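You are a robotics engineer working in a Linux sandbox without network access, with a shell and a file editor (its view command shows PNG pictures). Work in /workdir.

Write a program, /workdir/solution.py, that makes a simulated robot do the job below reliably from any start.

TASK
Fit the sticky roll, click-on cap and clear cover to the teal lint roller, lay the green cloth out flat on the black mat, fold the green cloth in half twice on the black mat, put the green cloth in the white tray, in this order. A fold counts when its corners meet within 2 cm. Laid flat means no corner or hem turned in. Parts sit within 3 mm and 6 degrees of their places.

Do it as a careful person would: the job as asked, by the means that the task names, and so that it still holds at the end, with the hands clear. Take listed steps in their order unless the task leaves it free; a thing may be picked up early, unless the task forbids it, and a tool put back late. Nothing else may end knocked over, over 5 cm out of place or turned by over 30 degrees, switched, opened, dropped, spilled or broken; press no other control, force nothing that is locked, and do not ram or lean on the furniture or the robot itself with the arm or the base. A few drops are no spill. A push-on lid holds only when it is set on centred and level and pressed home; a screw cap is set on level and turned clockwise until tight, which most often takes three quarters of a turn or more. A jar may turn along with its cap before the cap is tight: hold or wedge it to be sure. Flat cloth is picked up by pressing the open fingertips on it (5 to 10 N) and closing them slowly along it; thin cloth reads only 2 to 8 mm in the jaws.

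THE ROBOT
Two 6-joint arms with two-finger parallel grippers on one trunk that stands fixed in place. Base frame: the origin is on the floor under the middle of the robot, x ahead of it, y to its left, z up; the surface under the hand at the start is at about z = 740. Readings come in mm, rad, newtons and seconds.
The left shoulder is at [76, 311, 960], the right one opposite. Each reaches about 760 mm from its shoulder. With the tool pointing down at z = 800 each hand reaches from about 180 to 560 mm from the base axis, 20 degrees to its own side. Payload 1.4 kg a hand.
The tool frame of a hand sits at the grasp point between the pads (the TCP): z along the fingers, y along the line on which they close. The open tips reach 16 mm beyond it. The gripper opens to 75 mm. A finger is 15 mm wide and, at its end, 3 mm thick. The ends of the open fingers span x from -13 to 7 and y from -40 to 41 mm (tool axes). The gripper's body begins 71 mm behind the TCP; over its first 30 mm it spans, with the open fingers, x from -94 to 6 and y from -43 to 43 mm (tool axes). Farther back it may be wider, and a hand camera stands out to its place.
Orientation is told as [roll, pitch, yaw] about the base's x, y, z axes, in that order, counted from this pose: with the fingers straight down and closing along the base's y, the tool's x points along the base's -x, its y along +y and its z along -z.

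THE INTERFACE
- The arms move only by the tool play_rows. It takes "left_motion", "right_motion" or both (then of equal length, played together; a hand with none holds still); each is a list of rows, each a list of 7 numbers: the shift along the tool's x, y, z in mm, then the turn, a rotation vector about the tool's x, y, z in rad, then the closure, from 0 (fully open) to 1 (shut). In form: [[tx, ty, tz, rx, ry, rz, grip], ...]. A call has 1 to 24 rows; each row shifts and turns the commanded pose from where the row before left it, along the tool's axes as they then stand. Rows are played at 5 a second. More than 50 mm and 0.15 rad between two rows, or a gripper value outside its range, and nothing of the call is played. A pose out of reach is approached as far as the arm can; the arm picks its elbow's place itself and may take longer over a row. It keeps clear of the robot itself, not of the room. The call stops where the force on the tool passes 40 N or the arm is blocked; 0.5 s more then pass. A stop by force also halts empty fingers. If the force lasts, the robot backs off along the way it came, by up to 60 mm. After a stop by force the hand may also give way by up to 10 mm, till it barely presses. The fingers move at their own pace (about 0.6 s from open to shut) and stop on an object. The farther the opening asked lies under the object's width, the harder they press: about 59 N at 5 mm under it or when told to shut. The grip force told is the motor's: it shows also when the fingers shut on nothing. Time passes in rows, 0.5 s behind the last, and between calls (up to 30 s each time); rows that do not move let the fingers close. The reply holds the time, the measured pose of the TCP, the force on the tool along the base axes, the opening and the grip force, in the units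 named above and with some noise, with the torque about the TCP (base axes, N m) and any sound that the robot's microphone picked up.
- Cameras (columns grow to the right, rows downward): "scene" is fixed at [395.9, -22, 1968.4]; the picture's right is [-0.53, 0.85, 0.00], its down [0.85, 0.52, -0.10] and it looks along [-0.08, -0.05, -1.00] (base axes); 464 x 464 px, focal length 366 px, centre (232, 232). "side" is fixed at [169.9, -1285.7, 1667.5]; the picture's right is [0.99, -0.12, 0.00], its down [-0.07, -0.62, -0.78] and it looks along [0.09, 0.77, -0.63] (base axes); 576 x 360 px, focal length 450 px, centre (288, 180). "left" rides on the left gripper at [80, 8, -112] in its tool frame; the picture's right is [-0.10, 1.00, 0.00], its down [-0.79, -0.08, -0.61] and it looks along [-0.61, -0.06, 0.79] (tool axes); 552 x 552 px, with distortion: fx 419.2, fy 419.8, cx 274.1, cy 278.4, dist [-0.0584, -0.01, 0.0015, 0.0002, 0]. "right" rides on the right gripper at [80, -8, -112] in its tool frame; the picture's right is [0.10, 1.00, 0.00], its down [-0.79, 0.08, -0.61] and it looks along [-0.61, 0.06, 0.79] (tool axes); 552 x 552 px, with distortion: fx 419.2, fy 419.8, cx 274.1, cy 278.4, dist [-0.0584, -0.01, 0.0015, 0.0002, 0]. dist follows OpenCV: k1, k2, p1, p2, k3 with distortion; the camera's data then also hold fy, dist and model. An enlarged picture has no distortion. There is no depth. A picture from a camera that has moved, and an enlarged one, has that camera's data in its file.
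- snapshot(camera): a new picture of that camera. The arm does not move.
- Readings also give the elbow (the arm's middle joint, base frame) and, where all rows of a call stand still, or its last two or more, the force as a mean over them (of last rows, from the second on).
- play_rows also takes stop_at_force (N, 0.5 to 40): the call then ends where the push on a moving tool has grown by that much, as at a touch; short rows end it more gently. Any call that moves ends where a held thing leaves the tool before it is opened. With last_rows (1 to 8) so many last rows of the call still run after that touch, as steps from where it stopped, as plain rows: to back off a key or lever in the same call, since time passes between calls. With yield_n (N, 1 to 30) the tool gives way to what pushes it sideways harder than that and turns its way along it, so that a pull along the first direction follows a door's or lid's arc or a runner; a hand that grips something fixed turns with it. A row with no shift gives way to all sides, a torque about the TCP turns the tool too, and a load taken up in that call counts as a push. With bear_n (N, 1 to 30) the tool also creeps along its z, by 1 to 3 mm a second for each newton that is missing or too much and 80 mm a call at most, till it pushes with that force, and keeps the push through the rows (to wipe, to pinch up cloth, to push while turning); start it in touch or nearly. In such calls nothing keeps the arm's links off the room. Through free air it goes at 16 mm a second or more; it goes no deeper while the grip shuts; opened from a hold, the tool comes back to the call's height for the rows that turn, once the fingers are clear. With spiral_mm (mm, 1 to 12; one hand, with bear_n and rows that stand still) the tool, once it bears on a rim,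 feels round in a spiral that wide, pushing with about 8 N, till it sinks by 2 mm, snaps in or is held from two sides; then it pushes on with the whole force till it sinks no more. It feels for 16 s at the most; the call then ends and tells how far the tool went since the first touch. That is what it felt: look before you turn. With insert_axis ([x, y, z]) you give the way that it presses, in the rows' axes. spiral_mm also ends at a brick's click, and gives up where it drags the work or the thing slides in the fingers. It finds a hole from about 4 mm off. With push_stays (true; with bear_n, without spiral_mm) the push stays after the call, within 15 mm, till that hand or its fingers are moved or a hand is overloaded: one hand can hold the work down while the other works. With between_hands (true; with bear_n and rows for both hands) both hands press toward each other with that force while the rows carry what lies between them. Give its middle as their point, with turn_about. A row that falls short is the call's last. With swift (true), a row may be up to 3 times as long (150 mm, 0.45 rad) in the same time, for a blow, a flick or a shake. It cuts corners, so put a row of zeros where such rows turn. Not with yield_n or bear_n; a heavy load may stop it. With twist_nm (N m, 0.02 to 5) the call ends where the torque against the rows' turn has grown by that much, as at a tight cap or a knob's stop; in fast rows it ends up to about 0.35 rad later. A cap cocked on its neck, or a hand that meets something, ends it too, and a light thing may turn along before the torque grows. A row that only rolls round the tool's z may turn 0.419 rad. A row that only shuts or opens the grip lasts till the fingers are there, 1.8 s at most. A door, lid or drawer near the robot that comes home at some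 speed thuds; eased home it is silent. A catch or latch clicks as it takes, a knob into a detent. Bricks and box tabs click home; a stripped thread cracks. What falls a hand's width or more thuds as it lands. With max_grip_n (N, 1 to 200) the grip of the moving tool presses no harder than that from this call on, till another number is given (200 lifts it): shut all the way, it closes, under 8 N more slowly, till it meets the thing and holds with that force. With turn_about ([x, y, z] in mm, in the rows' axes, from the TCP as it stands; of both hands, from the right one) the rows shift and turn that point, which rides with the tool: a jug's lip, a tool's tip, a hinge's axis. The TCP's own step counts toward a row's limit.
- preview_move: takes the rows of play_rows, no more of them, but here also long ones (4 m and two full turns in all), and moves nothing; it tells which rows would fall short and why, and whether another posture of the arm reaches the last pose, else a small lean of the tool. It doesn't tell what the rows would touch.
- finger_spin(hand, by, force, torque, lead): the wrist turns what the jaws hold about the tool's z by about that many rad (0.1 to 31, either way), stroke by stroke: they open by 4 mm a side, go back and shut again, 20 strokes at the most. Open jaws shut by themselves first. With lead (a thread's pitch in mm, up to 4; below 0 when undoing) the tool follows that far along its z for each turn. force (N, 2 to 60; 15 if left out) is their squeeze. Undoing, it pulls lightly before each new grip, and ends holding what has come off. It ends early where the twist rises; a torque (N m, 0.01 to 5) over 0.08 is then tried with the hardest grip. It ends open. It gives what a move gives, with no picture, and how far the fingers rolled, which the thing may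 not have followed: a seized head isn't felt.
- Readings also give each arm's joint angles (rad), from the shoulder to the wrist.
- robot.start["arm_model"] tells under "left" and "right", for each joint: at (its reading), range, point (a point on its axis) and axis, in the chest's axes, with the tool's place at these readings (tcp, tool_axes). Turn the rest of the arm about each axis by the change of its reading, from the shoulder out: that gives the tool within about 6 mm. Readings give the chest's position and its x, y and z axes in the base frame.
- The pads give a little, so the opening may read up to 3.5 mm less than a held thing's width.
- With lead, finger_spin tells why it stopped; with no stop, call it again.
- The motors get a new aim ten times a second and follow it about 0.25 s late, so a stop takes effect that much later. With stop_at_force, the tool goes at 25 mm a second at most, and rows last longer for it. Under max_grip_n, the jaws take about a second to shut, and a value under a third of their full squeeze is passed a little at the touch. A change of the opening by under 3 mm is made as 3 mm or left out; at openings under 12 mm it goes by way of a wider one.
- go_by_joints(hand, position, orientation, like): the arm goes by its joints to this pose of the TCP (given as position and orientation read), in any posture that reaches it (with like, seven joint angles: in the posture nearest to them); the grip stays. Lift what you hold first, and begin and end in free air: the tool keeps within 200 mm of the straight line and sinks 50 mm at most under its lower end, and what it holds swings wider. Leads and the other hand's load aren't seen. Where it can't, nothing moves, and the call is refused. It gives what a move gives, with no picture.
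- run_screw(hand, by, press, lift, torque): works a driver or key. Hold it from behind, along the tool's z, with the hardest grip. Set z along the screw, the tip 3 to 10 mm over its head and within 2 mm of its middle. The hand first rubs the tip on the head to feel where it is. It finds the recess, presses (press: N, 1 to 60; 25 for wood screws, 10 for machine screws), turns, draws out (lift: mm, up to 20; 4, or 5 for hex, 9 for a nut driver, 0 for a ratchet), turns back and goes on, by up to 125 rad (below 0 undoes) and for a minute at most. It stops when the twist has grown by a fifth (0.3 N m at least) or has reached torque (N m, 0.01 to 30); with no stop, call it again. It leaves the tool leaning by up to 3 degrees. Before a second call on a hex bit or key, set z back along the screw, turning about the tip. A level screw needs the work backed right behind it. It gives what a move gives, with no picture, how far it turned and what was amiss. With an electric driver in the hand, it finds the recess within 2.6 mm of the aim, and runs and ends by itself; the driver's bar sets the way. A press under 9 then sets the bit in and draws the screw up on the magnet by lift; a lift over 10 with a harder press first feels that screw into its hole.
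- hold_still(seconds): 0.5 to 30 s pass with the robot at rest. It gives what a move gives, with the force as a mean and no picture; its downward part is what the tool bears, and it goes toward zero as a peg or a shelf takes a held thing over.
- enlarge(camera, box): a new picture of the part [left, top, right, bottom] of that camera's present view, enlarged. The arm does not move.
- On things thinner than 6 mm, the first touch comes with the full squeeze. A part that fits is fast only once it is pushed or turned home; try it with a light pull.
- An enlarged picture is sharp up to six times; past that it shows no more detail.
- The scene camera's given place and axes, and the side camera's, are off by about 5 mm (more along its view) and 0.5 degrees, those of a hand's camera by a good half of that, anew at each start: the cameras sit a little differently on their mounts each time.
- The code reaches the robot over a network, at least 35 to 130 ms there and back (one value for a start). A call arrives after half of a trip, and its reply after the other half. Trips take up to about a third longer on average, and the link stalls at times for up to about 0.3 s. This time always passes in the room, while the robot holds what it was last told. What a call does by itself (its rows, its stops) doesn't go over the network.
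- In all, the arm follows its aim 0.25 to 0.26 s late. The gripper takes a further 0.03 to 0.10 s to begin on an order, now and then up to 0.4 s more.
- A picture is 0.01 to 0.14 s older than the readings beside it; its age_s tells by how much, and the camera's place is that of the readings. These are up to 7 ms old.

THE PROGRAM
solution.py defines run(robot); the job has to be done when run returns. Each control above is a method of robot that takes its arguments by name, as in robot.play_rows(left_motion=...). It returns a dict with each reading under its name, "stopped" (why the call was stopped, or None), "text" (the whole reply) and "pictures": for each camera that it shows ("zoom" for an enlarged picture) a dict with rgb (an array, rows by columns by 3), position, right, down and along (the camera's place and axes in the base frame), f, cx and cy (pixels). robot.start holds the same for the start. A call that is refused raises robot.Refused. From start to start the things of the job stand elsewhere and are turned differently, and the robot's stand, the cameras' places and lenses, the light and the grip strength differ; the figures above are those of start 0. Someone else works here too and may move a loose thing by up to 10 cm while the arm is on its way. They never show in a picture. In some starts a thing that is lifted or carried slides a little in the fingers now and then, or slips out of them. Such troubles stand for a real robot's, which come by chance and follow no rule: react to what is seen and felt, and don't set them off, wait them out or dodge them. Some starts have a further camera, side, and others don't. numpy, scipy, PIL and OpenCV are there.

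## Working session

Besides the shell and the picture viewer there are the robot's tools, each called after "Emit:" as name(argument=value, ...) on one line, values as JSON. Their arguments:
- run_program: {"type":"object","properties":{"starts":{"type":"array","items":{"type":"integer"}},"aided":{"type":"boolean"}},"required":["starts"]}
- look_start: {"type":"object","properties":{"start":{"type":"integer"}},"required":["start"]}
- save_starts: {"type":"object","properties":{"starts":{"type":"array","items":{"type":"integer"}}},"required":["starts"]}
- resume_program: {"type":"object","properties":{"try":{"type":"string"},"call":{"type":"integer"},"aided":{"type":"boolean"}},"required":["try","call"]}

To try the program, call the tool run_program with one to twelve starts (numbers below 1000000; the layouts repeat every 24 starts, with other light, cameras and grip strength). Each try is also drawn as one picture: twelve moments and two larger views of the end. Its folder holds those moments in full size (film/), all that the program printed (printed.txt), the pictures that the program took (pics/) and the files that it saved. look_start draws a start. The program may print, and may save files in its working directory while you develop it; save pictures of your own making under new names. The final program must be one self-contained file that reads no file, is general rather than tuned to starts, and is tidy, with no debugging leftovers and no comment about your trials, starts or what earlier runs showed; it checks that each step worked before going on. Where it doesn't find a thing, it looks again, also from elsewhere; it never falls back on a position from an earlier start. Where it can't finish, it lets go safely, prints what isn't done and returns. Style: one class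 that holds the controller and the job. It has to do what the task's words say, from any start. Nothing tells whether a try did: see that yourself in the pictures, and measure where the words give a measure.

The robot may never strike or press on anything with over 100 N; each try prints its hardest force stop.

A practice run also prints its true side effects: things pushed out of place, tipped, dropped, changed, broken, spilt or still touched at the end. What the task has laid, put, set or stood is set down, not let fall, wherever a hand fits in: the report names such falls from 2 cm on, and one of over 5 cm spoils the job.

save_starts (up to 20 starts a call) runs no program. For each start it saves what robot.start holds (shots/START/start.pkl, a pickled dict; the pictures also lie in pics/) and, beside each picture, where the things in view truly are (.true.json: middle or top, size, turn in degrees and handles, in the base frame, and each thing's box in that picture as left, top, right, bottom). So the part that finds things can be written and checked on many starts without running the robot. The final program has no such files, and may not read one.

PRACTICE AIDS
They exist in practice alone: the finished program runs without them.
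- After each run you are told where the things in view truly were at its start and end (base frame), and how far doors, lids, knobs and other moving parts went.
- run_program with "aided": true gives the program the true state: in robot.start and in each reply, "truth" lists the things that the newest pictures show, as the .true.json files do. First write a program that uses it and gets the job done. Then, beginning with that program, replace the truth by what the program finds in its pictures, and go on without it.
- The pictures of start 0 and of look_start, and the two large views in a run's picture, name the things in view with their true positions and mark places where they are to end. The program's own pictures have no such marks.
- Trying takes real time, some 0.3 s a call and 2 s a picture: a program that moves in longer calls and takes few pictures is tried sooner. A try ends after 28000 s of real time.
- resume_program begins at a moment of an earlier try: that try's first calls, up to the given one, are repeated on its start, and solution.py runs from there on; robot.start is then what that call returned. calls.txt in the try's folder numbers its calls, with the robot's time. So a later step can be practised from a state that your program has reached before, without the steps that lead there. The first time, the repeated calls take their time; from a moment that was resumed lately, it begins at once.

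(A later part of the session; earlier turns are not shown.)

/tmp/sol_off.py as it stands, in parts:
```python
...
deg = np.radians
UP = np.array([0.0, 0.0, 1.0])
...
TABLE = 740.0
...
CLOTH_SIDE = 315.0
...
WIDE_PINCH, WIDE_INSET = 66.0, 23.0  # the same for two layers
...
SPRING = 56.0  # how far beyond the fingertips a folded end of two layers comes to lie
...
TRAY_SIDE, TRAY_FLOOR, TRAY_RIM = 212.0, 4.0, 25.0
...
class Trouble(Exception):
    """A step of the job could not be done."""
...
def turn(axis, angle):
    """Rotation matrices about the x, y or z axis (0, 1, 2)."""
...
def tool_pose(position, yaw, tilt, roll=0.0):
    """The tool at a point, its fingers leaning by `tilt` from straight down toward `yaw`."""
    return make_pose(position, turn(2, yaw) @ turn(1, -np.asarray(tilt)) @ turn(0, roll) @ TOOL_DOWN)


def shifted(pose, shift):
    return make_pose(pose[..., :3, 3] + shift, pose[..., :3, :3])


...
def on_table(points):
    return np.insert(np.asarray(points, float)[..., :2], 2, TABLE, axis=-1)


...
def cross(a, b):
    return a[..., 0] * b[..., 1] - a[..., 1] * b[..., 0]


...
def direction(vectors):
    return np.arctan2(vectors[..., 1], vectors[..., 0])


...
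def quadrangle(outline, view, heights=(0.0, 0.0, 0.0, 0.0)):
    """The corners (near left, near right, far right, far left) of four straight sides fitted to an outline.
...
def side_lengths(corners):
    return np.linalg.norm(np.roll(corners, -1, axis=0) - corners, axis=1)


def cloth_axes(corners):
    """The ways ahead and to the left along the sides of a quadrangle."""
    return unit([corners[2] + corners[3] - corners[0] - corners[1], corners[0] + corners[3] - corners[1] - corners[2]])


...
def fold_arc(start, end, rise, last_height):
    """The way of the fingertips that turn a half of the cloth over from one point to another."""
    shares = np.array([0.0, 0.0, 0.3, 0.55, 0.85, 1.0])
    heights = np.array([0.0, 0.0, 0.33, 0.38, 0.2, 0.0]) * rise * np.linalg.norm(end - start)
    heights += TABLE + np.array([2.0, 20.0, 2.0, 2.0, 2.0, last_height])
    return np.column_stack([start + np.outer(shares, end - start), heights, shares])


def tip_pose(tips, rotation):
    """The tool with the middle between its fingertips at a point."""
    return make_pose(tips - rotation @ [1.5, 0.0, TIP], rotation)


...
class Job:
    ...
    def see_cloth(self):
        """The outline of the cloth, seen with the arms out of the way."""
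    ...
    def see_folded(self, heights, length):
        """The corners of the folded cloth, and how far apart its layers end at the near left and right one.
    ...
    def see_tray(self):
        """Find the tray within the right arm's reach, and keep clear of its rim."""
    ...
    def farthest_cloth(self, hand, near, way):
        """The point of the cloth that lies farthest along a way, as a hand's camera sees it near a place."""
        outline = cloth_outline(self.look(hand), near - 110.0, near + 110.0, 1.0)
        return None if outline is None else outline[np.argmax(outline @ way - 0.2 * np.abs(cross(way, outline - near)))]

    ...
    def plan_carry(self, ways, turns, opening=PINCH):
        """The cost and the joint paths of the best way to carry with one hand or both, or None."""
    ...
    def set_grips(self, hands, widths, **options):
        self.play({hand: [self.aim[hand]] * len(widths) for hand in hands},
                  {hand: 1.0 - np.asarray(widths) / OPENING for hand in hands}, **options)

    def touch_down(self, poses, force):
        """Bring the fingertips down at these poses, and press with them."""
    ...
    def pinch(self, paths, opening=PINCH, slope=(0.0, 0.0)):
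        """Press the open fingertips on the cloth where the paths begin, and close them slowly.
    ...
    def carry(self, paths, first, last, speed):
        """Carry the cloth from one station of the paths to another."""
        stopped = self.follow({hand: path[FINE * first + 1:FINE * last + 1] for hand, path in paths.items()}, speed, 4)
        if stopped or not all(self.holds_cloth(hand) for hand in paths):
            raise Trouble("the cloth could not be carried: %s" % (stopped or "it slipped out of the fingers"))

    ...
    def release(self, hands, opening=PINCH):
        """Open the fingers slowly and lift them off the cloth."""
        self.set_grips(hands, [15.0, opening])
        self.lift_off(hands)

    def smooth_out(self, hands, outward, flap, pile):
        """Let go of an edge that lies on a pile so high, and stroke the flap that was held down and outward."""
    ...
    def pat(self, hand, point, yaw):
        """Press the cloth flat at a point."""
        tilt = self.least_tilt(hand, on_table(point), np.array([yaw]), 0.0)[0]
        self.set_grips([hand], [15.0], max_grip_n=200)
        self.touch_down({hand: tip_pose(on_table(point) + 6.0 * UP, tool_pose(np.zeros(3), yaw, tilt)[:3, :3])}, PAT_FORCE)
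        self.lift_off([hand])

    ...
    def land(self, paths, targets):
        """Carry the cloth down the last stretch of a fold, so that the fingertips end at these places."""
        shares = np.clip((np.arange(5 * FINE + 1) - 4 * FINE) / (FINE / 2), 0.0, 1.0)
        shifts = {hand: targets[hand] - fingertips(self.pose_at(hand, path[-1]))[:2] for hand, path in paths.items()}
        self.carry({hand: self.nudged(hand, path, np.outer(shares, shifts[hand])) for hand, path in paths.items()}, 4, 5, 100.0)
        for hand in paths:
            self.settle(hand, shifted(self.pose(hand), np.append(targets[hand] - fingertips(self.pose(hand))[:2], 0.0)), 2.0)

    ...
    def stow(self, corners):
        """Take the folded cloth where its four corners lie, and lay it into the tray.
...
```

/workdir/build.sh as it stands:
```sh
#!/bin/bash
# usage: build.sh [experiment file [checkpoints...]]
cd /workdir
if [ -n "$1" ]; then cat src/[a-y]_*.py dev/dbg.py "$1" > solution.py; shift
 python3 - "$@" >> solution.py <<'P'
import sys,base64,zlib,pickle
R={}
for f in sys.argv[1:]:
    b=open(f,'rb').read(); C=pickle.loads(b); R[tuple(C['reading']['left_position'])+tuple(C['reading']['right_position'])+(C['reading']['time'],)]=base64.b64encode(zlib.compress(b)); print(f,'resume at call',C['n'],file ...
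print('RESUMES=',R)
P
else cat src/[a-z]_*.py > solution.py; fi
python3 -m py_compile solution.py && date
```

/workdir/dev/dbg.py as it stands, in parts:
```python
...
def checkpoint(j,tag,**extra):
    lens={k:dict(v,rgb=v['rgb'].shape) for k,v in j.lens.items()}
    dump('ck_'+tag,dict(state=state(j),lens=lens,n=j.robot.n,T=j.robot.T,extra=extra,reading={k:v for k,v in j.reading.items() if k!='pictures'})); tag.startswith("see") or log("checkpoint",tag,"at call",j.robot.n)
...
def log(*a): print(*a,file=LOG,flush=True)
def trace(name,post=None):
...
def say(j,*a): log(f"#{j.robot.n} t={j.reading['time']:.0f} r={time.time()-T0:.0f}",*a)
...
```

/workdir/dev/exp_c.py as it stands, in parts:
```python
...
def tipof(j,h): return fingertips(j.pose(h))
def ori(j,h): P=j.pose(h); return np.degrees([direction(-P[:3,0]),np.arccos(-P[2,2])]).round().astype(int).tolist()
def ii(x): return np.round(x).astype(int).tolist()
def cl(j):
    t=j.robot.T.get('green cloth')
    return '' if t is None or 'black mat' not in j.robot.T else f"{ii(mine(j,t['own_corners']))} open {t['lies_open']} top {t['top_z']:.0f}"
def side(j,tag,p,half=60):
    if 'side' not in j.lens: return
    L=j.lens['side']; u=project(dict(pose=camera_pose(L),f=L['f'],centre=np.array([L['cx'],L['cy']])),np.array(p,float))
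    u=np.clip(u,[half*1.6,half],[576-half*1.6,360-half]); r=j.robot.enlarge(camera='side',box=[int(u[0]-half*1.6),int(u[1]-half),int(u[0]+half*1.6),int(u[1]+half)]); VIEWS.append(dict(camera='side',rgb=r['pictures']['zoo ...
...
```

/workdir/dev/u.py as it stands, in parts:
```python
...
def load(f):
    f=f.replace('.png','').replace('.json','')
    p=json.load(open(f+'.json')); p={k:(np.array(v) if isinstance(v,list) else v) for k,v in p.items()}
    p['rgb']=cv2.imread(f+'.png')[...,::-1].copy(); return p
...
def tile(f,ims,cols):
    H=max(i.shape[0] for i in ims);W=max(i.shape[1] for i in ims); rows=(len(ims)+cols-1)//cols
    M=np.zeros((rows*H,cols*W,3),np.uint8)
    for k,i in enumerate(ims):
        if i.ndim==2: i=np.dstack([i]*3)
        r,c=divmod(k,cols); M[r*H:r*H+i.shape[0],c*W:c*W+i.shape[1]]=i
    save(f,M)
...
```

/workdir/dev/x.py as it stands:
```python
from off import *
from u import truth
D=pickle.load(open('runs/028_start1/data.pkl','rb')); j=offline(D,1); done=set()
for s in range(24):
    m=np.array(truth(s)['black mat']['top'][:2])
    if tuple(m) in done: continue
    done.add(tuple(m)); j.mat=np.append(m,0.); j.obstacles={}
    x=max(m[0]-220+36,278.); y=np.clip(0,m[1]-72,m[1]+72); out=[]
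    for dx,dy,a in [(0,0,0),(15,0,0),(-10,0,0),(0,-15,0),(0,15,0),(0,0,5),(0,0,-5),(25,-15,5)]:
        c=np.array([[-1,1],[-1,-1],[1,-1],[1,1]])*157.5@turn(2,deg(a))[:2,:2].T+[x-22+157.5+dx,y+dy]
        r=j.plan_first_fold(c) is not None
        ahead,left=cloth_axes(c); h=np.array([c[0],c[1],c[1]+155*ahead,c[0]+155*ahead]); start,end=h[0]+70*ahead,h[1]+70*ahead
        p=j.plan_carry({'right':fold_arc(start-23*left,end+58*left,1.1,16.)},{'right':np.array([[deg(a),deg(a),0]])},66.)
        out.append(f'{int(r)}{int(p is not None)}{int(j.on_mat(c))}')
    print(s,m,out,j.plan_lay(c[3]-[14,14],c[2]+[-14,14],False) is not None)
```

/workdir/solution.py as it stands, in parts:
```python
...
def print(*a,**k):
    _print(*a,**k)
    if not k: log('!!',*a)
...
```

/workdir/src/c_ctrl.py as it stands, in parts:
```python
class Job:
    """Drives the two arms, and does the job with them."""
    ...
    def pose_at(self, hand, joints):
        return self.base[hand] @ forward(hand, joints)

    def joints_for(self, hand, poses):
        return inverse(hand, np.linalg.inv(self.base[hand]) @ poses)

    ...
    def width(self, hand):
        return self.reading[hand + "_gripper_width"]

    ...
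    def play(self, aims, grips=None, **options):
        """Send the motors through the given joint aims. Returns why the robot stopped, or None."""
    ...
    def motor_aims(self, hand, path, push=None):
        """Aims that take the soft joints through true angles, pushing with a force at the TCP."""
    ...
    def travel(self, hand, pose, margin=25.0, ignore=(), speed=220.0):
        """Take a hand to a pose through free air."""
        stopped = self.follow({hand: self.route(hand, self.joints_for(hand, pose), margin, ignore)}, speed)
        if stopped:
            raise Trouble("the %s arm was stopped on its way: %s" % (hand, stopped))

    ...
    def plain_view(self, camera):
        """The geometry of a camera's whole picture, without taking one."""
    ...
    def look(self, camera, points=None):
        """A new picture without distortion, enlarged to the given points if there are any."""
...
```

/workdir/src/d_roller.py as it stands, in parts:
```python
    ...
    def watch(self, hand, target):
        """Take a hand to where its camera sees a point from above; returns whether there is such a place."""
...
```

```bash
cd /workdir && for r in 026_start0 027_start0; do grep -n "def stow" -A22 runs/$r/solution.py | cut -c1-220; tail -25 runs/$r/log.txt | cut -c1-200; done; python3 - <<'P'
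import json,glob
f=glob.glob('/workdir/shots/0/pics/*scene*.true.json')[0]
for t in json.load(open(f))['things']:
    if 'cloth' in t['name'] or 'tray' in t['name']: print(t)
P
```

```text
1622:def stow(j,o,opening=55,gap=6,slope=.3,frac=.4,force=8):
1623-    h='right'; c=np.vstack(box(o)); c=o[snap(o,c)]; u=unit(c[0]+c[2]-c[1]-c[3]); e0=c[1]+(c[3]-c[1])*frac
1624-    near=o[np.abs(cross(u,o-e0))<9]; e0=e0+u*((near-e0)@u).min()
1625-    a=e0+u*(opening/2-gap); T=j.mat[:2]+[-90,-380]; D=np.linalg.norm(c[0]-c[1])-15; u2=np.array([0,1.]); T=T+[(a-c.mean(0))[0],0]; e=T-u2*35
1626-    W=dense([[*a,746],[*a,765],[*(a+u*D*.6),740+D+50],[*(T+u2*85),740+D+50],[*(T+u2*85),744+D],[*(T+u2*40),744+D-30],[*(e+u2*8),780],[*e,760]])
1627-    y=wrapped(direction(u)-np.pi/2); P=j.plan_carry({h:W},np.linspace(0,1,len(W)),{h:np.array([[y,0,0]])})[1]
1628-    VIEWS[-1]['marks']=[a]
1629-    j.pinch(P,opening,-u*slope,force); j.look(h); say(j,cl(j))
1630-    j.follow(part(P,0,2),150,4); j.look(h); say(j,cl(j)); j.follow(part(P,2,3),150,4); side_at(j,'t3',[*T,840],70); j.follow(part(P,3,7),120,3); side_at(j,'t7',[*T,780],60); j.release(P,opening)
1631-@guarded
1632-def run(j):
1633-    o=j.see_cloth(); stow(j,o); j.see_cloth()
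1634-RESUME= b'eJztWmlYFFe6bmQREBGVOMa4tCZxjGDbzSaIphq3VhlRo8E9bdFdvdF0NdXVshgSdEREi7hQJhETTFwGcYvjwqiXUH1jjCZIdBwnLtEIwSQwREBiNJpR76mt6Y22uHp/zPPcenioU+d85/3e7/3OOVWnuvL9NsfFipgjjxxB+FtwGEdIuhiAwSY1mkES4SZrhjlHwl5KlGa9K
#405 t=743 r=47 cloth area 25406 [[281, -277, 743], [278, -281, 747], [278, -295, 752], [305, -293, 759]] {'top_z': 779.0, 'lies_open': 0.27}
   misses {'right': array([-0.1,  0.3, -0. ])}
   touch [array([-0.9,  0.5,  1.5])]
   press [array([-1. , -0.1,  0.7])]
#411 t=756 r=62 pinched [('right', 4.6, array([ 340.6, -273.3,  747.4]), array([ 0.1, -1.1,  9.3]), array([-3.5, 19.1]))]
#412 t=756 r=63 [[281, -285, 746], [282, -288, 757], [284, -297, 771], [307, -282, 780]] {'top_z': 781.0, 'lies_open': 0.25}
#414 t=759 r=74 [[256, -279, 750], [289, -213, 937], [290, -212, 953], [313, -194, 960]] {'top_z': 960.0, 'lies_open': 0.13}
#416 t=763 r=85 t3 [[230, -472, 764], [303, -516, 937], [304, -515, 953], [328, -498, 959]] {'top_z': 959.0, 'lies_open': 0.14}
#418 t=766 r=94 t7 [[232, -479, 760], [306, -637, 758], [304, -634, 783], [329, -618, 791]] {'top_z': 791.0, 'lies_open': 0.32}
#423 t=773 r=108 cloth area 32935 [[232, -479, 759], [300, -638, 746], [300, -646, 749], [321, -643, 759]] {'top_z': 779.0, 'lies_open': 0.34}
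1622:def stow(j,o,opening=55,gap=6,slope=.3,frac=.4,force=8):
1623-    h='right'; c=np.vstack(box(o)); c=o[snap(o,c)]; u=unit(c[0]+c[2]-c[1]-c[3]); e0=c[1]+(c[3]-c[1])*frac
1624-    near=o[np.abs(cross(u,o-e0))<9]; e0=e0+u*((near-e0)@u).min()
1625-    a=e0+u*(opening/2-gap); T=j.mat[:2]+[-90,-380]; D=np.linalg.norm(c[0]-c[1])-15; u2=np.array([0,1.]); T=T+[(a-c.mean(0))[0],0]; e=T-u2*35
1626-    W=dense([[*a,746],[*a,765],[*(a+u*D*.6),740+D+50],[*(T+u2*85),740+D+50],[*(T+u2*85),744+D],[*(T+u2*40),744+D-30],[*(e+u2*8),780],[*e,760]])
1627-    y=wrapped(direction(u)-np.pi/2); P=j.plan_carry({h:W},np.linspace(0,1,len(W)),{h:np.array([[y,0,0]])})[1]
1628-    VIEWS[-1]['marks']=[a]
1629-    j.pinch(P,opening,-u*slope,force); j.look(h); say(j,cl(j))
1630-    j.follow(part(P,0,2),150,4); j.look(h); say(j,cl(j)); j.follow(part(P,2,3),150,4); side_at(j,'t3',[*T,840],70); j.follow(part(P,3,7),120,3); side_at(j,'t7',[*T,780],60); j.release(P,opening)
1631:def stowA(j,o,depth=29,opening=75,force=7):
1632-    h='right'; c=np.vstack(box(o)); u=unit(c[0]+c[2]-c[1]-c[3]); w=unit(c[2]+c[3]-c[0]-c[1]); g=unit(u+w)
1633-    a=c[1]+g*depth; T=j.mat[:2]+[-90,-380]; g2=unit([1,1.]); L=np.linalg.norm(c[2]-c[1]); D=L-depth; e=T-g2*(L/2-depth)
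1634-    W=dense([[*a,742],[*a,765],[*(a+g*D*.5),740+D*.6],[*(a+g*D*.7),740+D+50],[*(e+g2*D*.95),740+D+50],[*(e+g2*D*.9),740+D+5],[*(e+g2*D*.6),740+D*.75],[*(e+g2*15),780],[*e,754]])
1635-    y=direction(g); P=j.plan_carry({h:W},np.linspace(0,1,len(W)),{h:np.array([[y,np.pi/4,0]])})[1]
1636-    VIEWS[-1]['marks']=[a]
1637-    j.pinch(P,opening,(0,0),force); j.look(h); say(j,cl(j))
1638-    j.follow(part(P,0,3),150,4); side_at(j,'t2',[*(a+g*D*.7),860],60); j.follow(part(P,3,4),150,4); j.follow(part(P,4,6),120,3); side_at(j,'t6',[*T,820],70); j.follow(part(P,6,8),120,3); side_at(j,'t8',[*T,780],60);
1639-@guarded
1640-def run(j):
1641-    o=j.see_cloth(); stowA(j,o); j.see_cloth()
1642-RESUME= b'eJztWmlYFFe6bmQREBGVOMa4tCZxjGDbzSaIphq3VhlRo8E9bdFdvdF0NdXVshgSdEREi7hQJhETTFwGcYvjwqiXUH1jjCZIdBwnLtEIwSQwREBiNJpR76mt6Y22uHp/zPPcenioU+d85/3e7/3OOVWnuvL9NsfFipgjjxxB+FtwGEdIuhiAwSY1mkES4SZrhjlHwl5KlGa9K
#405 t=743 r=2 cloth area 25427 [[281, -277, 743], [278, -281, 747], [278, -295, 752], [305, -293, 759]] {'top_z': 779.0, 'lies_open': 0.27}
   misses {'right': array([-0.1, -0.3, -0. ])}
   touch [array([-2. ,  0.8,  0.3])]
   press [array([-4.7, -0.2, -3.3])]
#411 t=759 r=22 pinched [('right', 6.1, array([ 294.6, -279.7,  738.4]), array([ 0.4, -0.3,  4. ]), array([43.6,  3.5]))]
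#412 t=759 r=23 [[293, -281, 742], [292, -281, 745], [283, -289, 759], [300, -277, 755]] {'top_z': 775.0, 'lies_open': 0.22}
#414 t=763 r=33 t2 [[397, -183, 991], [395, -184, 993], [385, -193, 1005], [402, -180, 1003]] {'top_z': 1024.0, 'lies_open': 0.15}
#417 t=769 r=51 t6 [[404, -565, 893], [402, -566, 896], [394, -574, 909], [411, -561, 907]] {'top_z': 925.0, 'lies_open': 0.15}
#419 t=772 r=59 t8 [[329, -656, 746], [318, -649, 761], [309, -658, 774], [326, -645, 772]] {'top_z': 790.0, 'lies_open': 0.24}
#422 t=776 r=66 end [[330, -658, 746], [318, -647, 763], [314, -662, 767], [332, -653, 767]] {'top_z': 785.0, 'lies_open': 0.25}
#425 t=780 r=70 cloth area 23308 [[330, -658, 746], [318, -647, 763], [314, -662, 767], [332, -653, 767]] {'top_z': 785.0, 'lies_open': 0.25}
{'name': 'green cloth', 'centre': [329.0, 167.0, 762.0], 'corners': [[371.0, 83.0, 750.0], [427.0, 289.0, 746.0], [360.0, 291.0, 775.0], [275.0, 91.0, 776.0]], 'top_z': 803.0, 'own_corners': [[237.0, 199.0, 747.0], [329.0, 122.0, 741.0], [275.0, 91.0, 776.0], [427.0, 289.0, 746.0]], 'lies_open': 0.23, 'box': [264, 257, 322, 329]}
{'name': 'cloth tray', 'top': [385.0, -585.0, 744.0], 'size': [209.0, 209.0], 'yaw': -90.0}
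```

View /workdir/runs/061_start0/film.png

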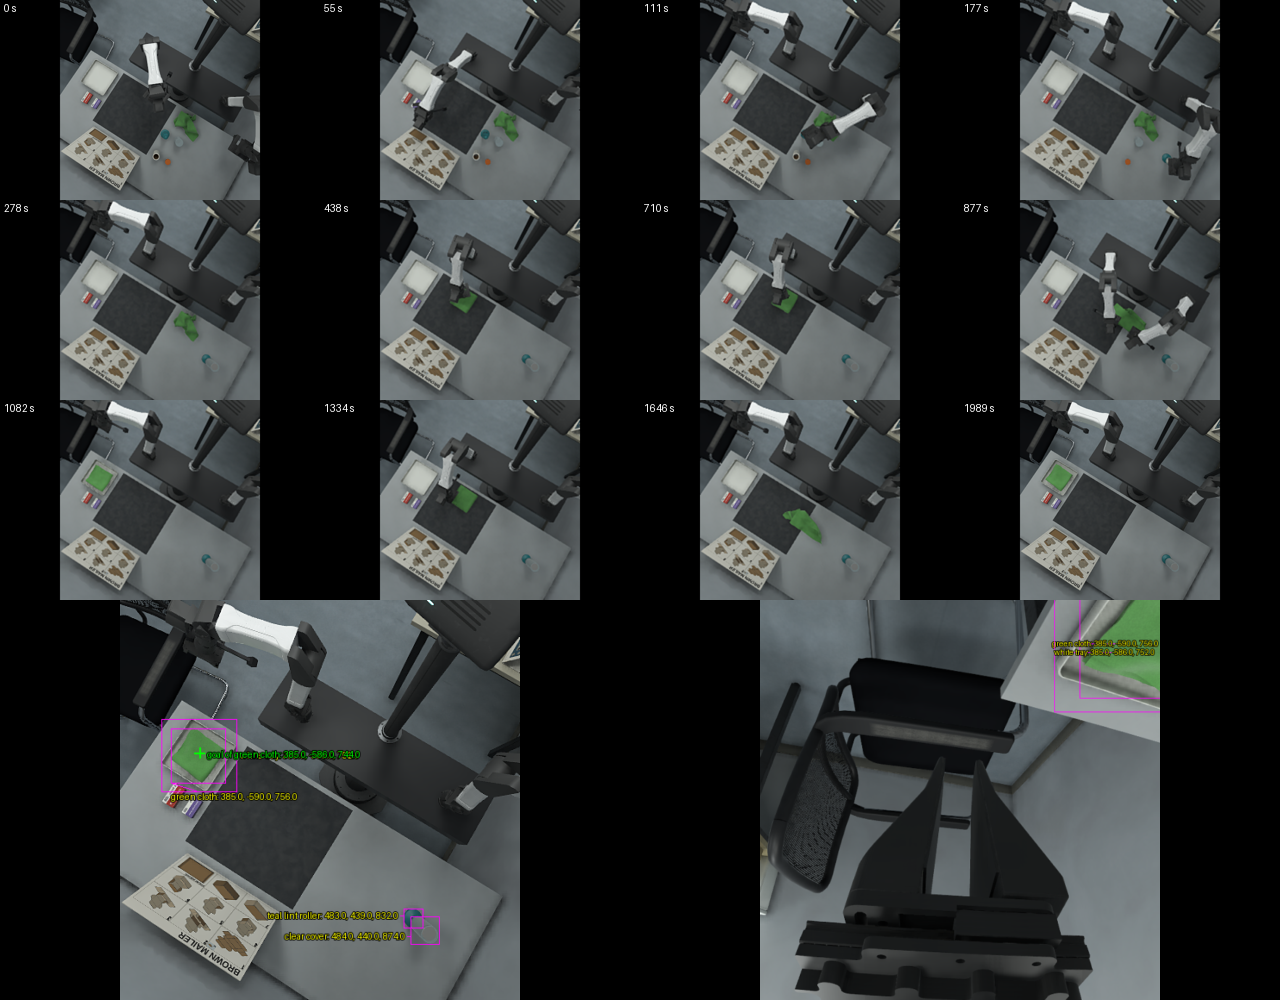

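```bash
cd /workdir && cp -r src dev/bak2 && for d in runs/061_*; do echo $d $(grep -m1 "checkpoint flat" $d/log.txt) $(grep -m1 "checkpoint f1" $d/log.txt) $(grep -m1 FLAT $d/log.txt | cut -c1-100); done; cat > dev/e13.py <<'E'
def second_fold(self, corners):
    ahead, leftward = cloth_axes(corners)
    end, start = (corners[near] + 0.45 * (corners[far] - corners[near]) for near, far in ((0, 3), (1, 2)))
    way, yaw = fold_arc(start + WIDE_INSET * leftward, end - SPRING * leftward, 1.1, 16.0), direction(ahead)
    plan = self.plan_carry({"right": way}, {"right": np.array([[yaw, yaw, 0.0]])}, WIDE_PINCH)
    if plan is None:
        raise Trouble("the folded cloth is out of reach")
    self.pinch(plan[1], WIDE_PINCH, -0.045 * leftward)
    self.carry(plan[1], 0, 4, 120.0)
    edge = self.farthest_cloth("right", end, leftward)
    if edge is None:
        raise Trouble("the lower half of the cloth is not to be seen")
    shift = (edge - end) @ leftward * leftward
    self.land(plan[1], {"right": end + shift - SPRING * leftward})
    self.smooth_out(plan[1], leftward, SPRING - 8.0, 12.0)
    self.pat("right", corners[0] + shift + 20.0 * (ahead - leftward), yaw + deg(40))
    corners, spreads = self.see_folded((4.0, 16.0, 16.0, 5.0), CLOTH_SIDE / 2)
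    return corners
Job.second_fold=second_fold
trace('second_fold',lambda j,r,*a: (say(j,'FOLD2',ii(side_lengths(r))),checkpoint(j,'f2',c=r)))
def profile(j,p,tag):
    # the loop, seen from the robot's side
    for tilt in (50,40,30):
        cam=j.plain_view('right')['mount']; R=tool_pose(np.zeros(3),0.,deg(tilt))
        pose=shifted(R,np.array([p[0]-20,p[1],TABLE+70]))
        try: j.travel('right',pose,15.); j.stack.append(tag); j.look('right'); j.stack.pop(); return
        except Trouble as e: log(e)
@guarded
def run(j):
    c,_=quadrangle(j.see_cloth(),j.view,(3,5,12,5))
    c=j.second_fold(c)
    side(j,'f2',[*c.mean(0),750],36)
    if j.watch('right',on_table(c[1])): j.look('right')
E
cat dev/tr_asm.py dev/tr_cl.py dev/e13.py > dev/exp_c.py; ./build.sh dev/exp_c.py runs/061_start0/ck_see235.pkl runs/061_start21/ck_see32?.pkl; grep -n "def watch" -A22 src/d_roller.py
```

```text
runs/061_start0 checkpoint flat at call 214 checkpoint f1 at call 235 #214 t=351 r=375 FLAT [[259, 21], [270, -286], [583, -286], [574, 32]]
runs/061_start14 checkpoint flat at call 228 checkpoint f1 at call 253 #228 t=354 r=384 FLAT [[266, 73], [264, -238], [576, -251], [583, 67]]
runs/061_start18 checkpoint flat at call 247 checkpoint f1 at call 268 #247 t=426 r=497 FLAT [[247, 153], [258, -159], [577, -149], [560, 166]]
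runs/061_start19 checkpoint flat at call 344 checkpoint f1 at call 364 #344 t=623 r=787 FLAT [[253, 155], [257, -161], [575, -157], [570, 163]]
runs/061_start21 checkpoint flat at call 303 checkpoint f1 at call 327 #303 t=547 r=613 FLAT [[263, 28], [271, -288], [589, -275], [578, 44]]
runs/061_start5 checkpoint flat at call 246 checkpoint f1 at call 270 #246 t=397 r=435 FLAT [[255, 25], [258, -287], [574, -294], [571, 22]]
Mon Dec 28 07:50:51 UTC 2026
78:    def watch(self, hand, target):
79-        """Take a hand to where its camera sees a point from above; returns whether there is such a place."""
80-        mount = self.given_mount[hand]
81-        yaws, tilts, distances = np.meshgrid(deg(np.arange(-40, 41, 20)), deg([-15, 0, 15, 30]), [330, 400, 470])
82-        turned = tool_pose(np.zeros(3), bearing(hand, target) + yaws.ravel(), tilts.ravel())
83-        cameras = turned @ mount
84-        sight = unit(cameras[:, :3, 2] - 0.3 * cameras[:, :3, 1])
85-        poses = shifted(turned, target - sight * distances.reshape(-1, 1) - cameras[:, :3, 3])
86-        joints = self.joints_for(hand, poses)
87-        usable = (self.joint_room(joints) > 0.08) & (self.clearance(hand, joints) > 30.0) & (poses[:, 2, 3] > TABLE + 215)
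88-        if usable.any():
89-            self.travel(hand, poses[np.where(usable, np.abs(yaws + tilts).ravel(), np.inf).argmin()])
90-        return usable.any()
91-
92-    def survey(self):
93-        """Find the parts that rest on the table, and the cloth. Returns the names of missing parts."""
94-        self.park()
95-        missing = [name for name in PROFILES if name not in self.fitted and name != self.held]
96-        middle, low, high = self.mat[:2], self.mat[:2] + TABLE_LOW * [1, 0.4], self.mat[:2] + TABLE_HIGH
97-        for index, offset in enumerate(([90, 480], [0, 0], [90, 750])):
98-            if missing or index == 0:
99-                view = self.look("scene", around(middle + offset, 310.0, 0.0, 100.0))
100-                if index == 0:runs/061_start0/ck_see235.pkl resume at call 235
runs/061_start21/ck_see327.pkl resume at call 327
```

Emit:
resume_program(try="061_start0", call=235, aided=true)

```text
start 0: the program ran to its end; ended at 435 s after 29 calls; force stops 0; side effects: none; picture: runs/062_start0/film.png
truly, at the start (base frame, mm): teal lint roller middle [488.0, 79.0, 832.0], turned -100.0 degrees; sticky roll middle [644.0, 99.0, 790.0], turned -118.0 degrees; clear cover middle [478.0, 184.0, 800.0], turned -87.0 degrees; click-on cap middle [652.0, 204.0, 746.0], turned 73.0 degrees; green cloth middle [329.0, 167.0, 762.0], its own corners [[237.0, 199.0, 747.0], [329.0, 122.0, 741.0], [275.0, 91.0, 776.0], [427.0, 289.0, 746.0]], 23% lying open; black mat top [475.0, -205.0, 740.0], turned -90.0 degrees; cloth tray top [385.0, -585.0, 744.0], turned -90.0 degrees
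truly, at the end (base frame, mm): teal lint roller middle [483.0, 439.0, 832.0], turned -54.0 degrees; sticky roll middle [483.0, 440.0, 864.0], turned -93.0 degrees; clear cover middle [484.0, 440.0, 874.0], turned -50.0 degrees; click-on cap middle [483.0, 439.0, 921.0], turned 118.0 degrees; green cloth middle [345.0, -65.0, 749.0], its own corners [[272.0, 7.0, 755.0], [273.0, 18.0, 748.0], [268.0, 5.0, 746.0], [271.0, 10.0, 742.0]], 26% lying open; black mat top [475.0, -205.0, 740.0], turned -90.0 degrees; cloth tray top [385.0, -585.0, 744.0], turned -90.0 degrees
```

Emit:
resume_program(try="061_start21", call=327, aided=true)

```text
start 21: the program ran to its end; ended at 627 s after 28 calls; force stops 0; side effects: none; picture: runs/063_start21/film.png
truly, at the start (base frame, mm): teal lint roller middle [490.0, 96.0, 832.0], turned -78.0 degrees; sticky roll middle [697.0, 91.0, 790.0], turned 96.0 degrees; clear cover middle [603.0, 72.0, 800.0], turned -51.0 degrees; click-on cap middle [537.0, 201.0, 746.0], turned 129.0 degrees; green cloth middle [345.0, 120.0, 763.0], its own corners [[259.0, 162.0, 743.0], [342.0, 78.0, 741.0], [270.0, 74.0, 766.0], [437.0, 245.0, 744.0]], 23% lying open; black mat top [475.0, -205.0, 740.0], turned -90.0 degrees; cloth tray top [385.0, -585.0, 744.0], turned -90.0 degrees
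truly, at the end (base frame, mm): teal lint roller middle [498.0, 336.0, 832.0], turned -47.0 degrees; sticky roll middle [498.0, 336.0, 864.0], turned 169.0 degrees; clear cover middle [497.0, 335.0, 874.0], turned -21.0 degrees; click-on cap middle [498.0, 336.0, 921.0], turned 149.0 degrees; green cloth middle [350.0, -73.0, 749.0], its own corners [[274.0, 3.0, 755.0], [266.0, -11.0, 752.0], [266.0, -5.0, 747.0], [273.0, -17.0, 756.0]], 27% lying open; black mat top [475.0, -205.0, 740.0], turned -90.0 degrees; cloth tray top [385.0, -585.0, 744.0], turned -90.0 degrees
```

```bash
cd /workdir; cut -c1-200 runs/062_start0/log.txt runs/063_start21/log.txt; ls runs/062_start0/pics; python3 - <<'P'
import sys; sys.path.insert(0,'dev')
import pickle,u,cv2
ims=[]
for r in ('062_start0','063_start21'):
    V=pickle.load(open(f'runs/{r}/data.pkl','rb'))['v']
    ims+=[V[-2]['rgb'],V[-1]['rgb']]
u.tile('dev/t.png',ims,2)
P
```

```text
#237 t=386 r=321 SEE A=49.4 sides [315, 155, 320, 156] stray 4.5 [[266, -289, 748], [267, -287, 754], [264, 23, 752], [266, 28, 746]] open 0.49 top 761
#243 t=398 r=331  pinch ['second_fold'] [('r', 5.7, [336, -258, 741], [-1, 6])] [[295, -294, 745], [289, -292, 746], [264, 12, 752], [266, 17, 746]] open 0.46 top 769
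#244 t=402 r=338   carry 4 [(5.3, [333, -63, 792])] [[285, -95, 795], [276, -86, 794], [266, 6, 752], [268, 11, 746]] open 0.24 top 819
#245 t=402 r=339   farthest right [334.8  10.4]
#246 t=404 r=342   carry 5 [(5.3, [337, -48, 759])] [[290, -76, 780], [279, -68, 777], [265, 7, 750], [267, 12, 745]] open 0.24 top 786
#248 t=405 r=345  targets {'right': [335, -46]}
#249 t=411 r=355    opened [[272, -41, 796], [267, -31, 789], [265, 7, 749], [267, 12, 744]] open 0.24 top 796
#252 t=416 r=362  smoothed [[268, 10, 755], [269, 20, 748], [265, 7, 746], [267, 12, 743]] open 0.26 top 773
#258 t=426 r=372  patted [[268, 9, 755], [269, 20, 748], [264, 7, 746], [267, 12, 742]] open 0.26 top 773
#261 t=430 r=376 SEE A=25.5 sides [165, 161, 158, 156] stray 5.1 [[268, 9, 755], [269, 20, 748], [264, 7, 746], [267, 12, 742]] open 0.26 top 773
   gaps [9. 3.]
#261 t=430 r=376 FOLD2 [163, 160, 156, 155]
checkpoint f2 at call 261
#329 t=584 r=462 SEE A=50.6 sides [321, 158, 318, 158] stray 3.0 [[297, -298, 744], [267, 14, 753], [267, 19, 748], [300, -296, 742]] open 0.52 top 754
#335 t=595 r=470  pinch ['second_fold'] [('r', 7.9, [367, -262, 743], [7, 6])] [[323, -309, 751], [268, -5, 754], [268, 0, 748], [324, -305, 749]] open 0.48 top 769
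#336 t=599 r=477   carry 4 [(5.8, [346, -65, 795])] [[291, -104, 812], [267, -7, 754], [266, -2, 748], [291, -102, 808]] open 0.26 top 820
#337 t=599 r=477   farthest right [337.1   7.1]
#338 t=601 r=481   carry 5 [(5.8, [346, -47, 758])] [[284, -78, 774], [266, -7, 752], [266, -2, 747], [285, -76, 771]] open 0.26 top 783
#339 t=602 r=482  targets {'right': [343, -49]}
#340 t=603 r=484    opened [[273, -16, 786], [266, -7, 751], [265, -2, 746], [276, -24, 776]] open 0.26 top 797
#343 t=608 r=490  smoothed [[272, 6, 755], [264, -8, 752], [264, -3, 747], [271, -14, 756]] open 0.27 top 776
#349 t=617 r=498  patted [[272, 5, 755], [264, -9, 752], [264, -3, 747], [271, -15, 756]] open 0.27 top 776
#352 t=622 r=501 SEE A=25.9 sides [168, 163, 157, 156] stray 6.4 [[272, 5, 755], [264, -9, 752], [264, -3, 747], [271, -15, 756]] open 0.27 top 776
   gaps [21.  4.]
#352 t=622 r=501 FOLD2 [169, 164, 159, 157]
checkpoint f2 at call 352
273_zoom.json
273_zoom.png
274_zoom.json
274_zoom.png
275_zoom.json
275_zoom.png
284_zoom.json
284_zoom.png
300_zoom.json
300_zoom.png
301_zoom.json
301_zoom.png
302_zoom.json
302_zoom.png
304_zoom.json
304_zoom.png
```

View /workdir/dev/t.png

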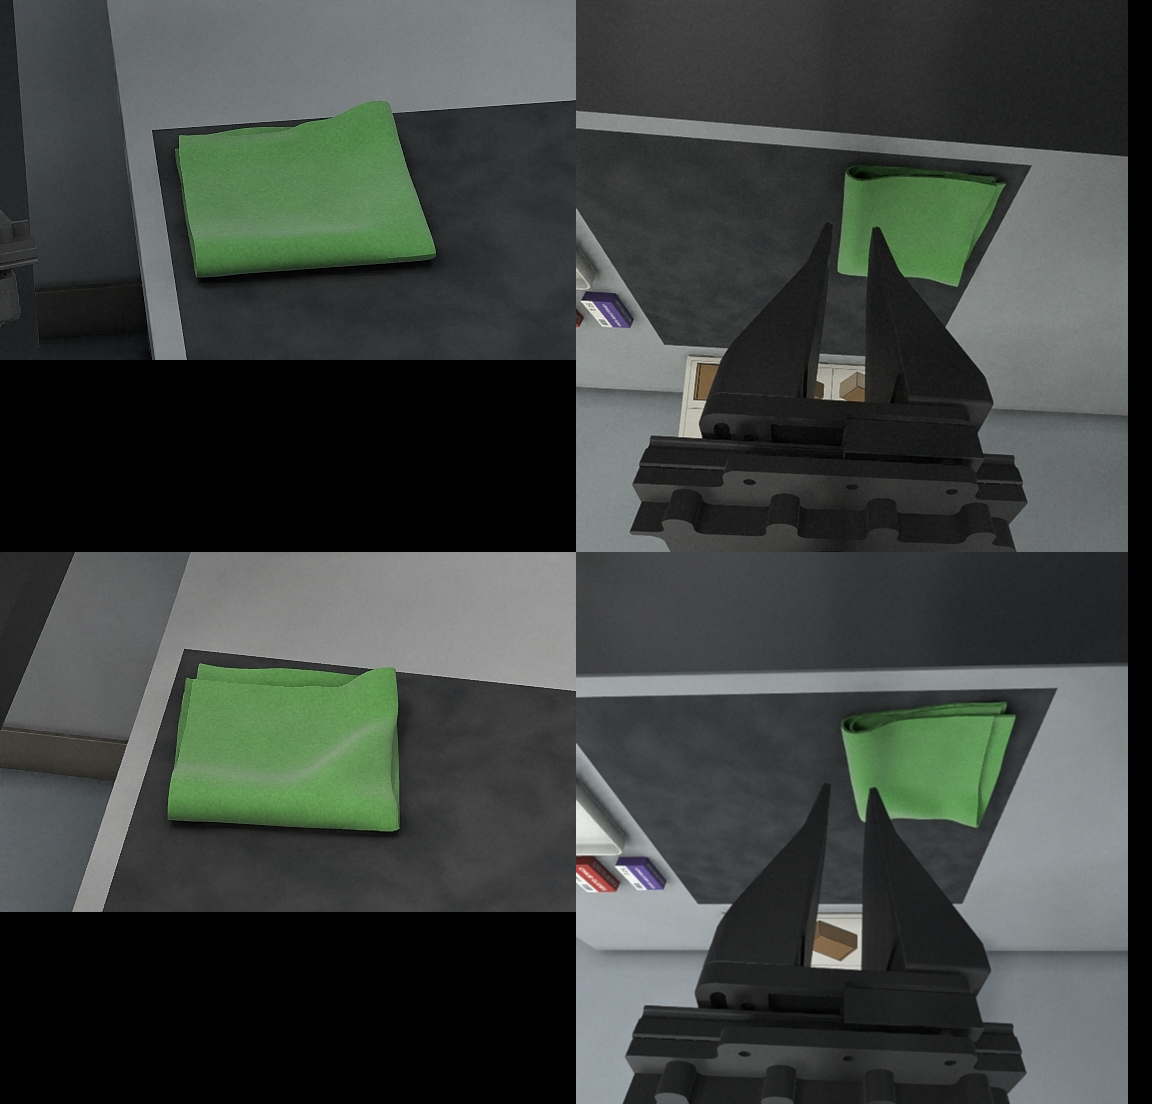

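```bash
cd /workdir && python3 - <<'P'
s=open('dev/e13.py').read()
open('dev/m_f2.py','w').write(s[:s.index('def profile')])
P
cat > dev/m_st.py <<'E'
def stow2(self, corners, opening=50., gap=7., slope=0.1, keep=1.0, force=8., lift=60., share=0.5, pics=False):
    self.see_tray()
    ahead, leftward = cloth_axes(corners); h='right'
    edge = corners[1] + share*(corners[2]-corners[1])
    a = edge + (opening/2-gap)*leftward
    held = a + keep*(opening/2-4)*leftward
    ta, tl = turn(2,self.tray[2])[:2,:2].T
    end = self.tray[:2] - 72.*tl + (share-.5)*155*ta
    way = np.array([[*held,4,0],[*(held-8*leftward),25,0],[*(held-40*leftward),lift,0],[*(end+230*tl),lift,1],[*(end+25*tl),lift,1],[*(end+8*tl),40,1],[*end,TRAY_FLOOR+22.,1]])+[0,0,TABLE,0]
    plan = self.plan_carry({h: way}, {h: np.array([[direction(ahead), self.tray[2], 0.0]])})
    if plan is None: raise Trouble("the tray is out of reach")
    lean = Rotation.from_rotvec(np.cross(UP, np.append(-slope*leftward, 0.0))).as_matrix()
    R = lean @ self.pose_at(h, plan[1][h][0])[:3,:3]
    self.set_grips([h],[opening],max_grip_n=200)
    self.touch_down({h: tip_pose(np.append(a,TABLE+4.),R)}, force); say(self,' down',ii(tipof(self,h)),cl(self))
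    if pics: self.look(h)
    ws=np.linspace(opening,14,7)[1:]
    path=self.joints_for(h,tip_pose(np.array([np.append(a+keep*(opening-w)/2*leftward,TABLE+4.) for w in ws]),R))
    self.play({h:self.motor_aims(h,path,-force*UP)},{h:1-ws/75})
    self.set_grips([h],[0.],max_grip_n=50); say(self," pinch ['stow']",self.width(h),ii(tipof(self,h)),ori(self,h),cl(self))
    if pics: self.look(h); side(self,'p',[*a,760],30)
    self.carry(plan[1],0,3,120.)
    if pics: side(self,'p',[*(end+290*tl),760],40)
    self.carry(plan[1],3,6,120.)
    if pics: side(self,'p',[*self.tray[:2],760],45)
    self.release(plan[1],35.)
    self.see_cloth()
    if pics: side(self,'p',[*self.tray[:2],760],45)
Job.stow=stow2
E
cat > dev/e13.py <<'E'
@guarded
def run(j):
    j.stow(j.extra['c'],pics=True)
E
cat > dev/mk.sh <<'E'
#!/bin/bash
# mk.sh "parts" ckpts...
cd /workdir; p=$1; shift; cat dev/tr_asm.py dev/tr_cl.py $(for x in $p; do echo dev/$x.py; done) > dev/exp_c.py; ./build.sh dev/exp_c.py "$@"
E
chmod +x dev/mk.sh; dev/mk.sh "m_f2 m_st e13" runs/062_start0/ck_f2.pkl; sed -n 255,266p runs/062_start0/calls.txt | cut -c1-120
```

```text
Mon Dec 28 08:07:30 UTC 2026
255 421.4 s play_rows
256 422.8 s play_rows
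257 423.8 s play_rows
258 425.5 s play_rows
259 430.3 s play_rows
260 430.4 s enlarge
261 430.8 s enlarge
262 431.1 s enlarge
263 434.9 s play_rows
264 435.1 s enlargeruns/062_start0/ck_f2.pkl resume at call 261
```

Emit:
resume_program(try="062_start0", call=261, aided=true)

```text
start 0: the program ran to its end; ended at 471 s after 23 calls; force stops 0; side effects: none; picture: runs/064_start0/film.png
truly, at the start (base frame, mm): teal lint roller middle [488.0, 79.0, 832.0], turned -100.0 degrees; sticky roll middle [644.0, 99.0, 790.0], turned -118.0 degrees; clear cover middle [478.0, 184.0, 800.0], turned -87.0 degrees; click-on cap middle [652.0, 204.0, 746.0], turned 73.0 degrees; green cloth middle [329.0, 167.0, 762.0], its own corners [[237.0, 199.0, 747.0], [329.0, 122.0, 741.0], [275.0, 91.0, 776.0], [427.0, 289.0, 746.0]], 23% lying open; black mat top [475.0, -205.0, 740.0], turned -90.0 degrees; cloth tray top [385.0, -585.0, 744.0], turned -90.0 degrees
truly, at the end (base frame, mm): teal lint roller middle [483.0, 439.0, 832.0], turned -54.0 degrees; clear cover middle [484.0, 440.0, 874.0], turned -50.0 degrees; green cloth middle [380.0, -612.0, 753.0], its own corners [[297.0, -551.0, 758.0], [301.0, -537.0, 752.0], [297.0, -553.0, 751.0], [299.0, -541.0, 746.0]], 26% lying open; black mat top [475.0, -205.0, 740.0], turned -90.0 degrees; cloth tray top [385.0, -585.0, 744.0], turned -90.0 degrees; white tray middle [385.0, -585.0, 752.0], turned -90.0 degrees
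```

```bash
cd /workdir; cat > dev/last.py <<'P'
import sys; sys.path.insert(0,'dev')
import pickle,u,cv2,glob
r=sorted(glob.glob('runs/*'))[-1] if len(sys.argv)<2 else glob.glob('runs/'+sys.argv[1]+'*')[0]
V=pickle.load(open(f'{r}/data.pkl','rb'))['v']
V=[v for v in V if v['camera']!='scene' or v is [w for w in V if w['camera']=='scene'][-1]]
u.tile('dev/t.png',[cv2.resize(v['rgb'],None,fx=460/v['rgb'].shape[1],fy=460/v['rgb'].shape[1],interpolation=cv2.INTER_AREA) for v in V[-9:]],3); print([v['tag'] for v in V[-9:]])
P
cut -c1-200 $(ls -d runs/* | tail -1)/log.txt; python3 dev/last.py
```

```text
#263 t=430 r=53 tray [ -91.4 -379.5] 0.0
#268 t=446 r=60  down [339, -123, 742] [[268, 9, 755], [269, 20, 748], [264, 7, 746], [267, 12, 742]] open 0.26 top 773
  #270 play_rows t=448.4: stopped in row 6 (right hand): the held thing left the tool; the commanded pose is now the measured one
#272 t=450 r=70  pinch ['stow'] 6.5 [338, -114, 749] [-2, 5] [[265, 0, 754], [267, 15, 748], [263, 2, 746], [266, 7, 742]] open 0.24 top 780
#275 t=455 r=78   carry 3 [(6.5, [376, -423, 799])] [[291, -339, 753], [292, -325, 747], [290, -340, 745], [292, -335, 742]] open 0.21 top 831
#277 t=459 r=85   carry 6 [(6.5, [376, -654, 766])] [[290, -551, 758], [294, -536, 753], [290, -552, 751], [292, -541, 746]] open 0.23 top 798
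#280 t=467 r=98  released [[290, -550, 758], [294, -536, 752], [290, -552, 751], [292, -540, 746]] open 0.26 top 777
#283 t=470 r=101 SEE A=25.5 sides [164, 157, 157, 161] stray 6.8 [[290, -550, 758], [294, -536, 752], [290, -552, 751], [292, -540, 746]] open 0.26 top 777
['269 ', '273 ', '274 p', '276 p', '278 p', '283 see_cloth', '284 p']
```

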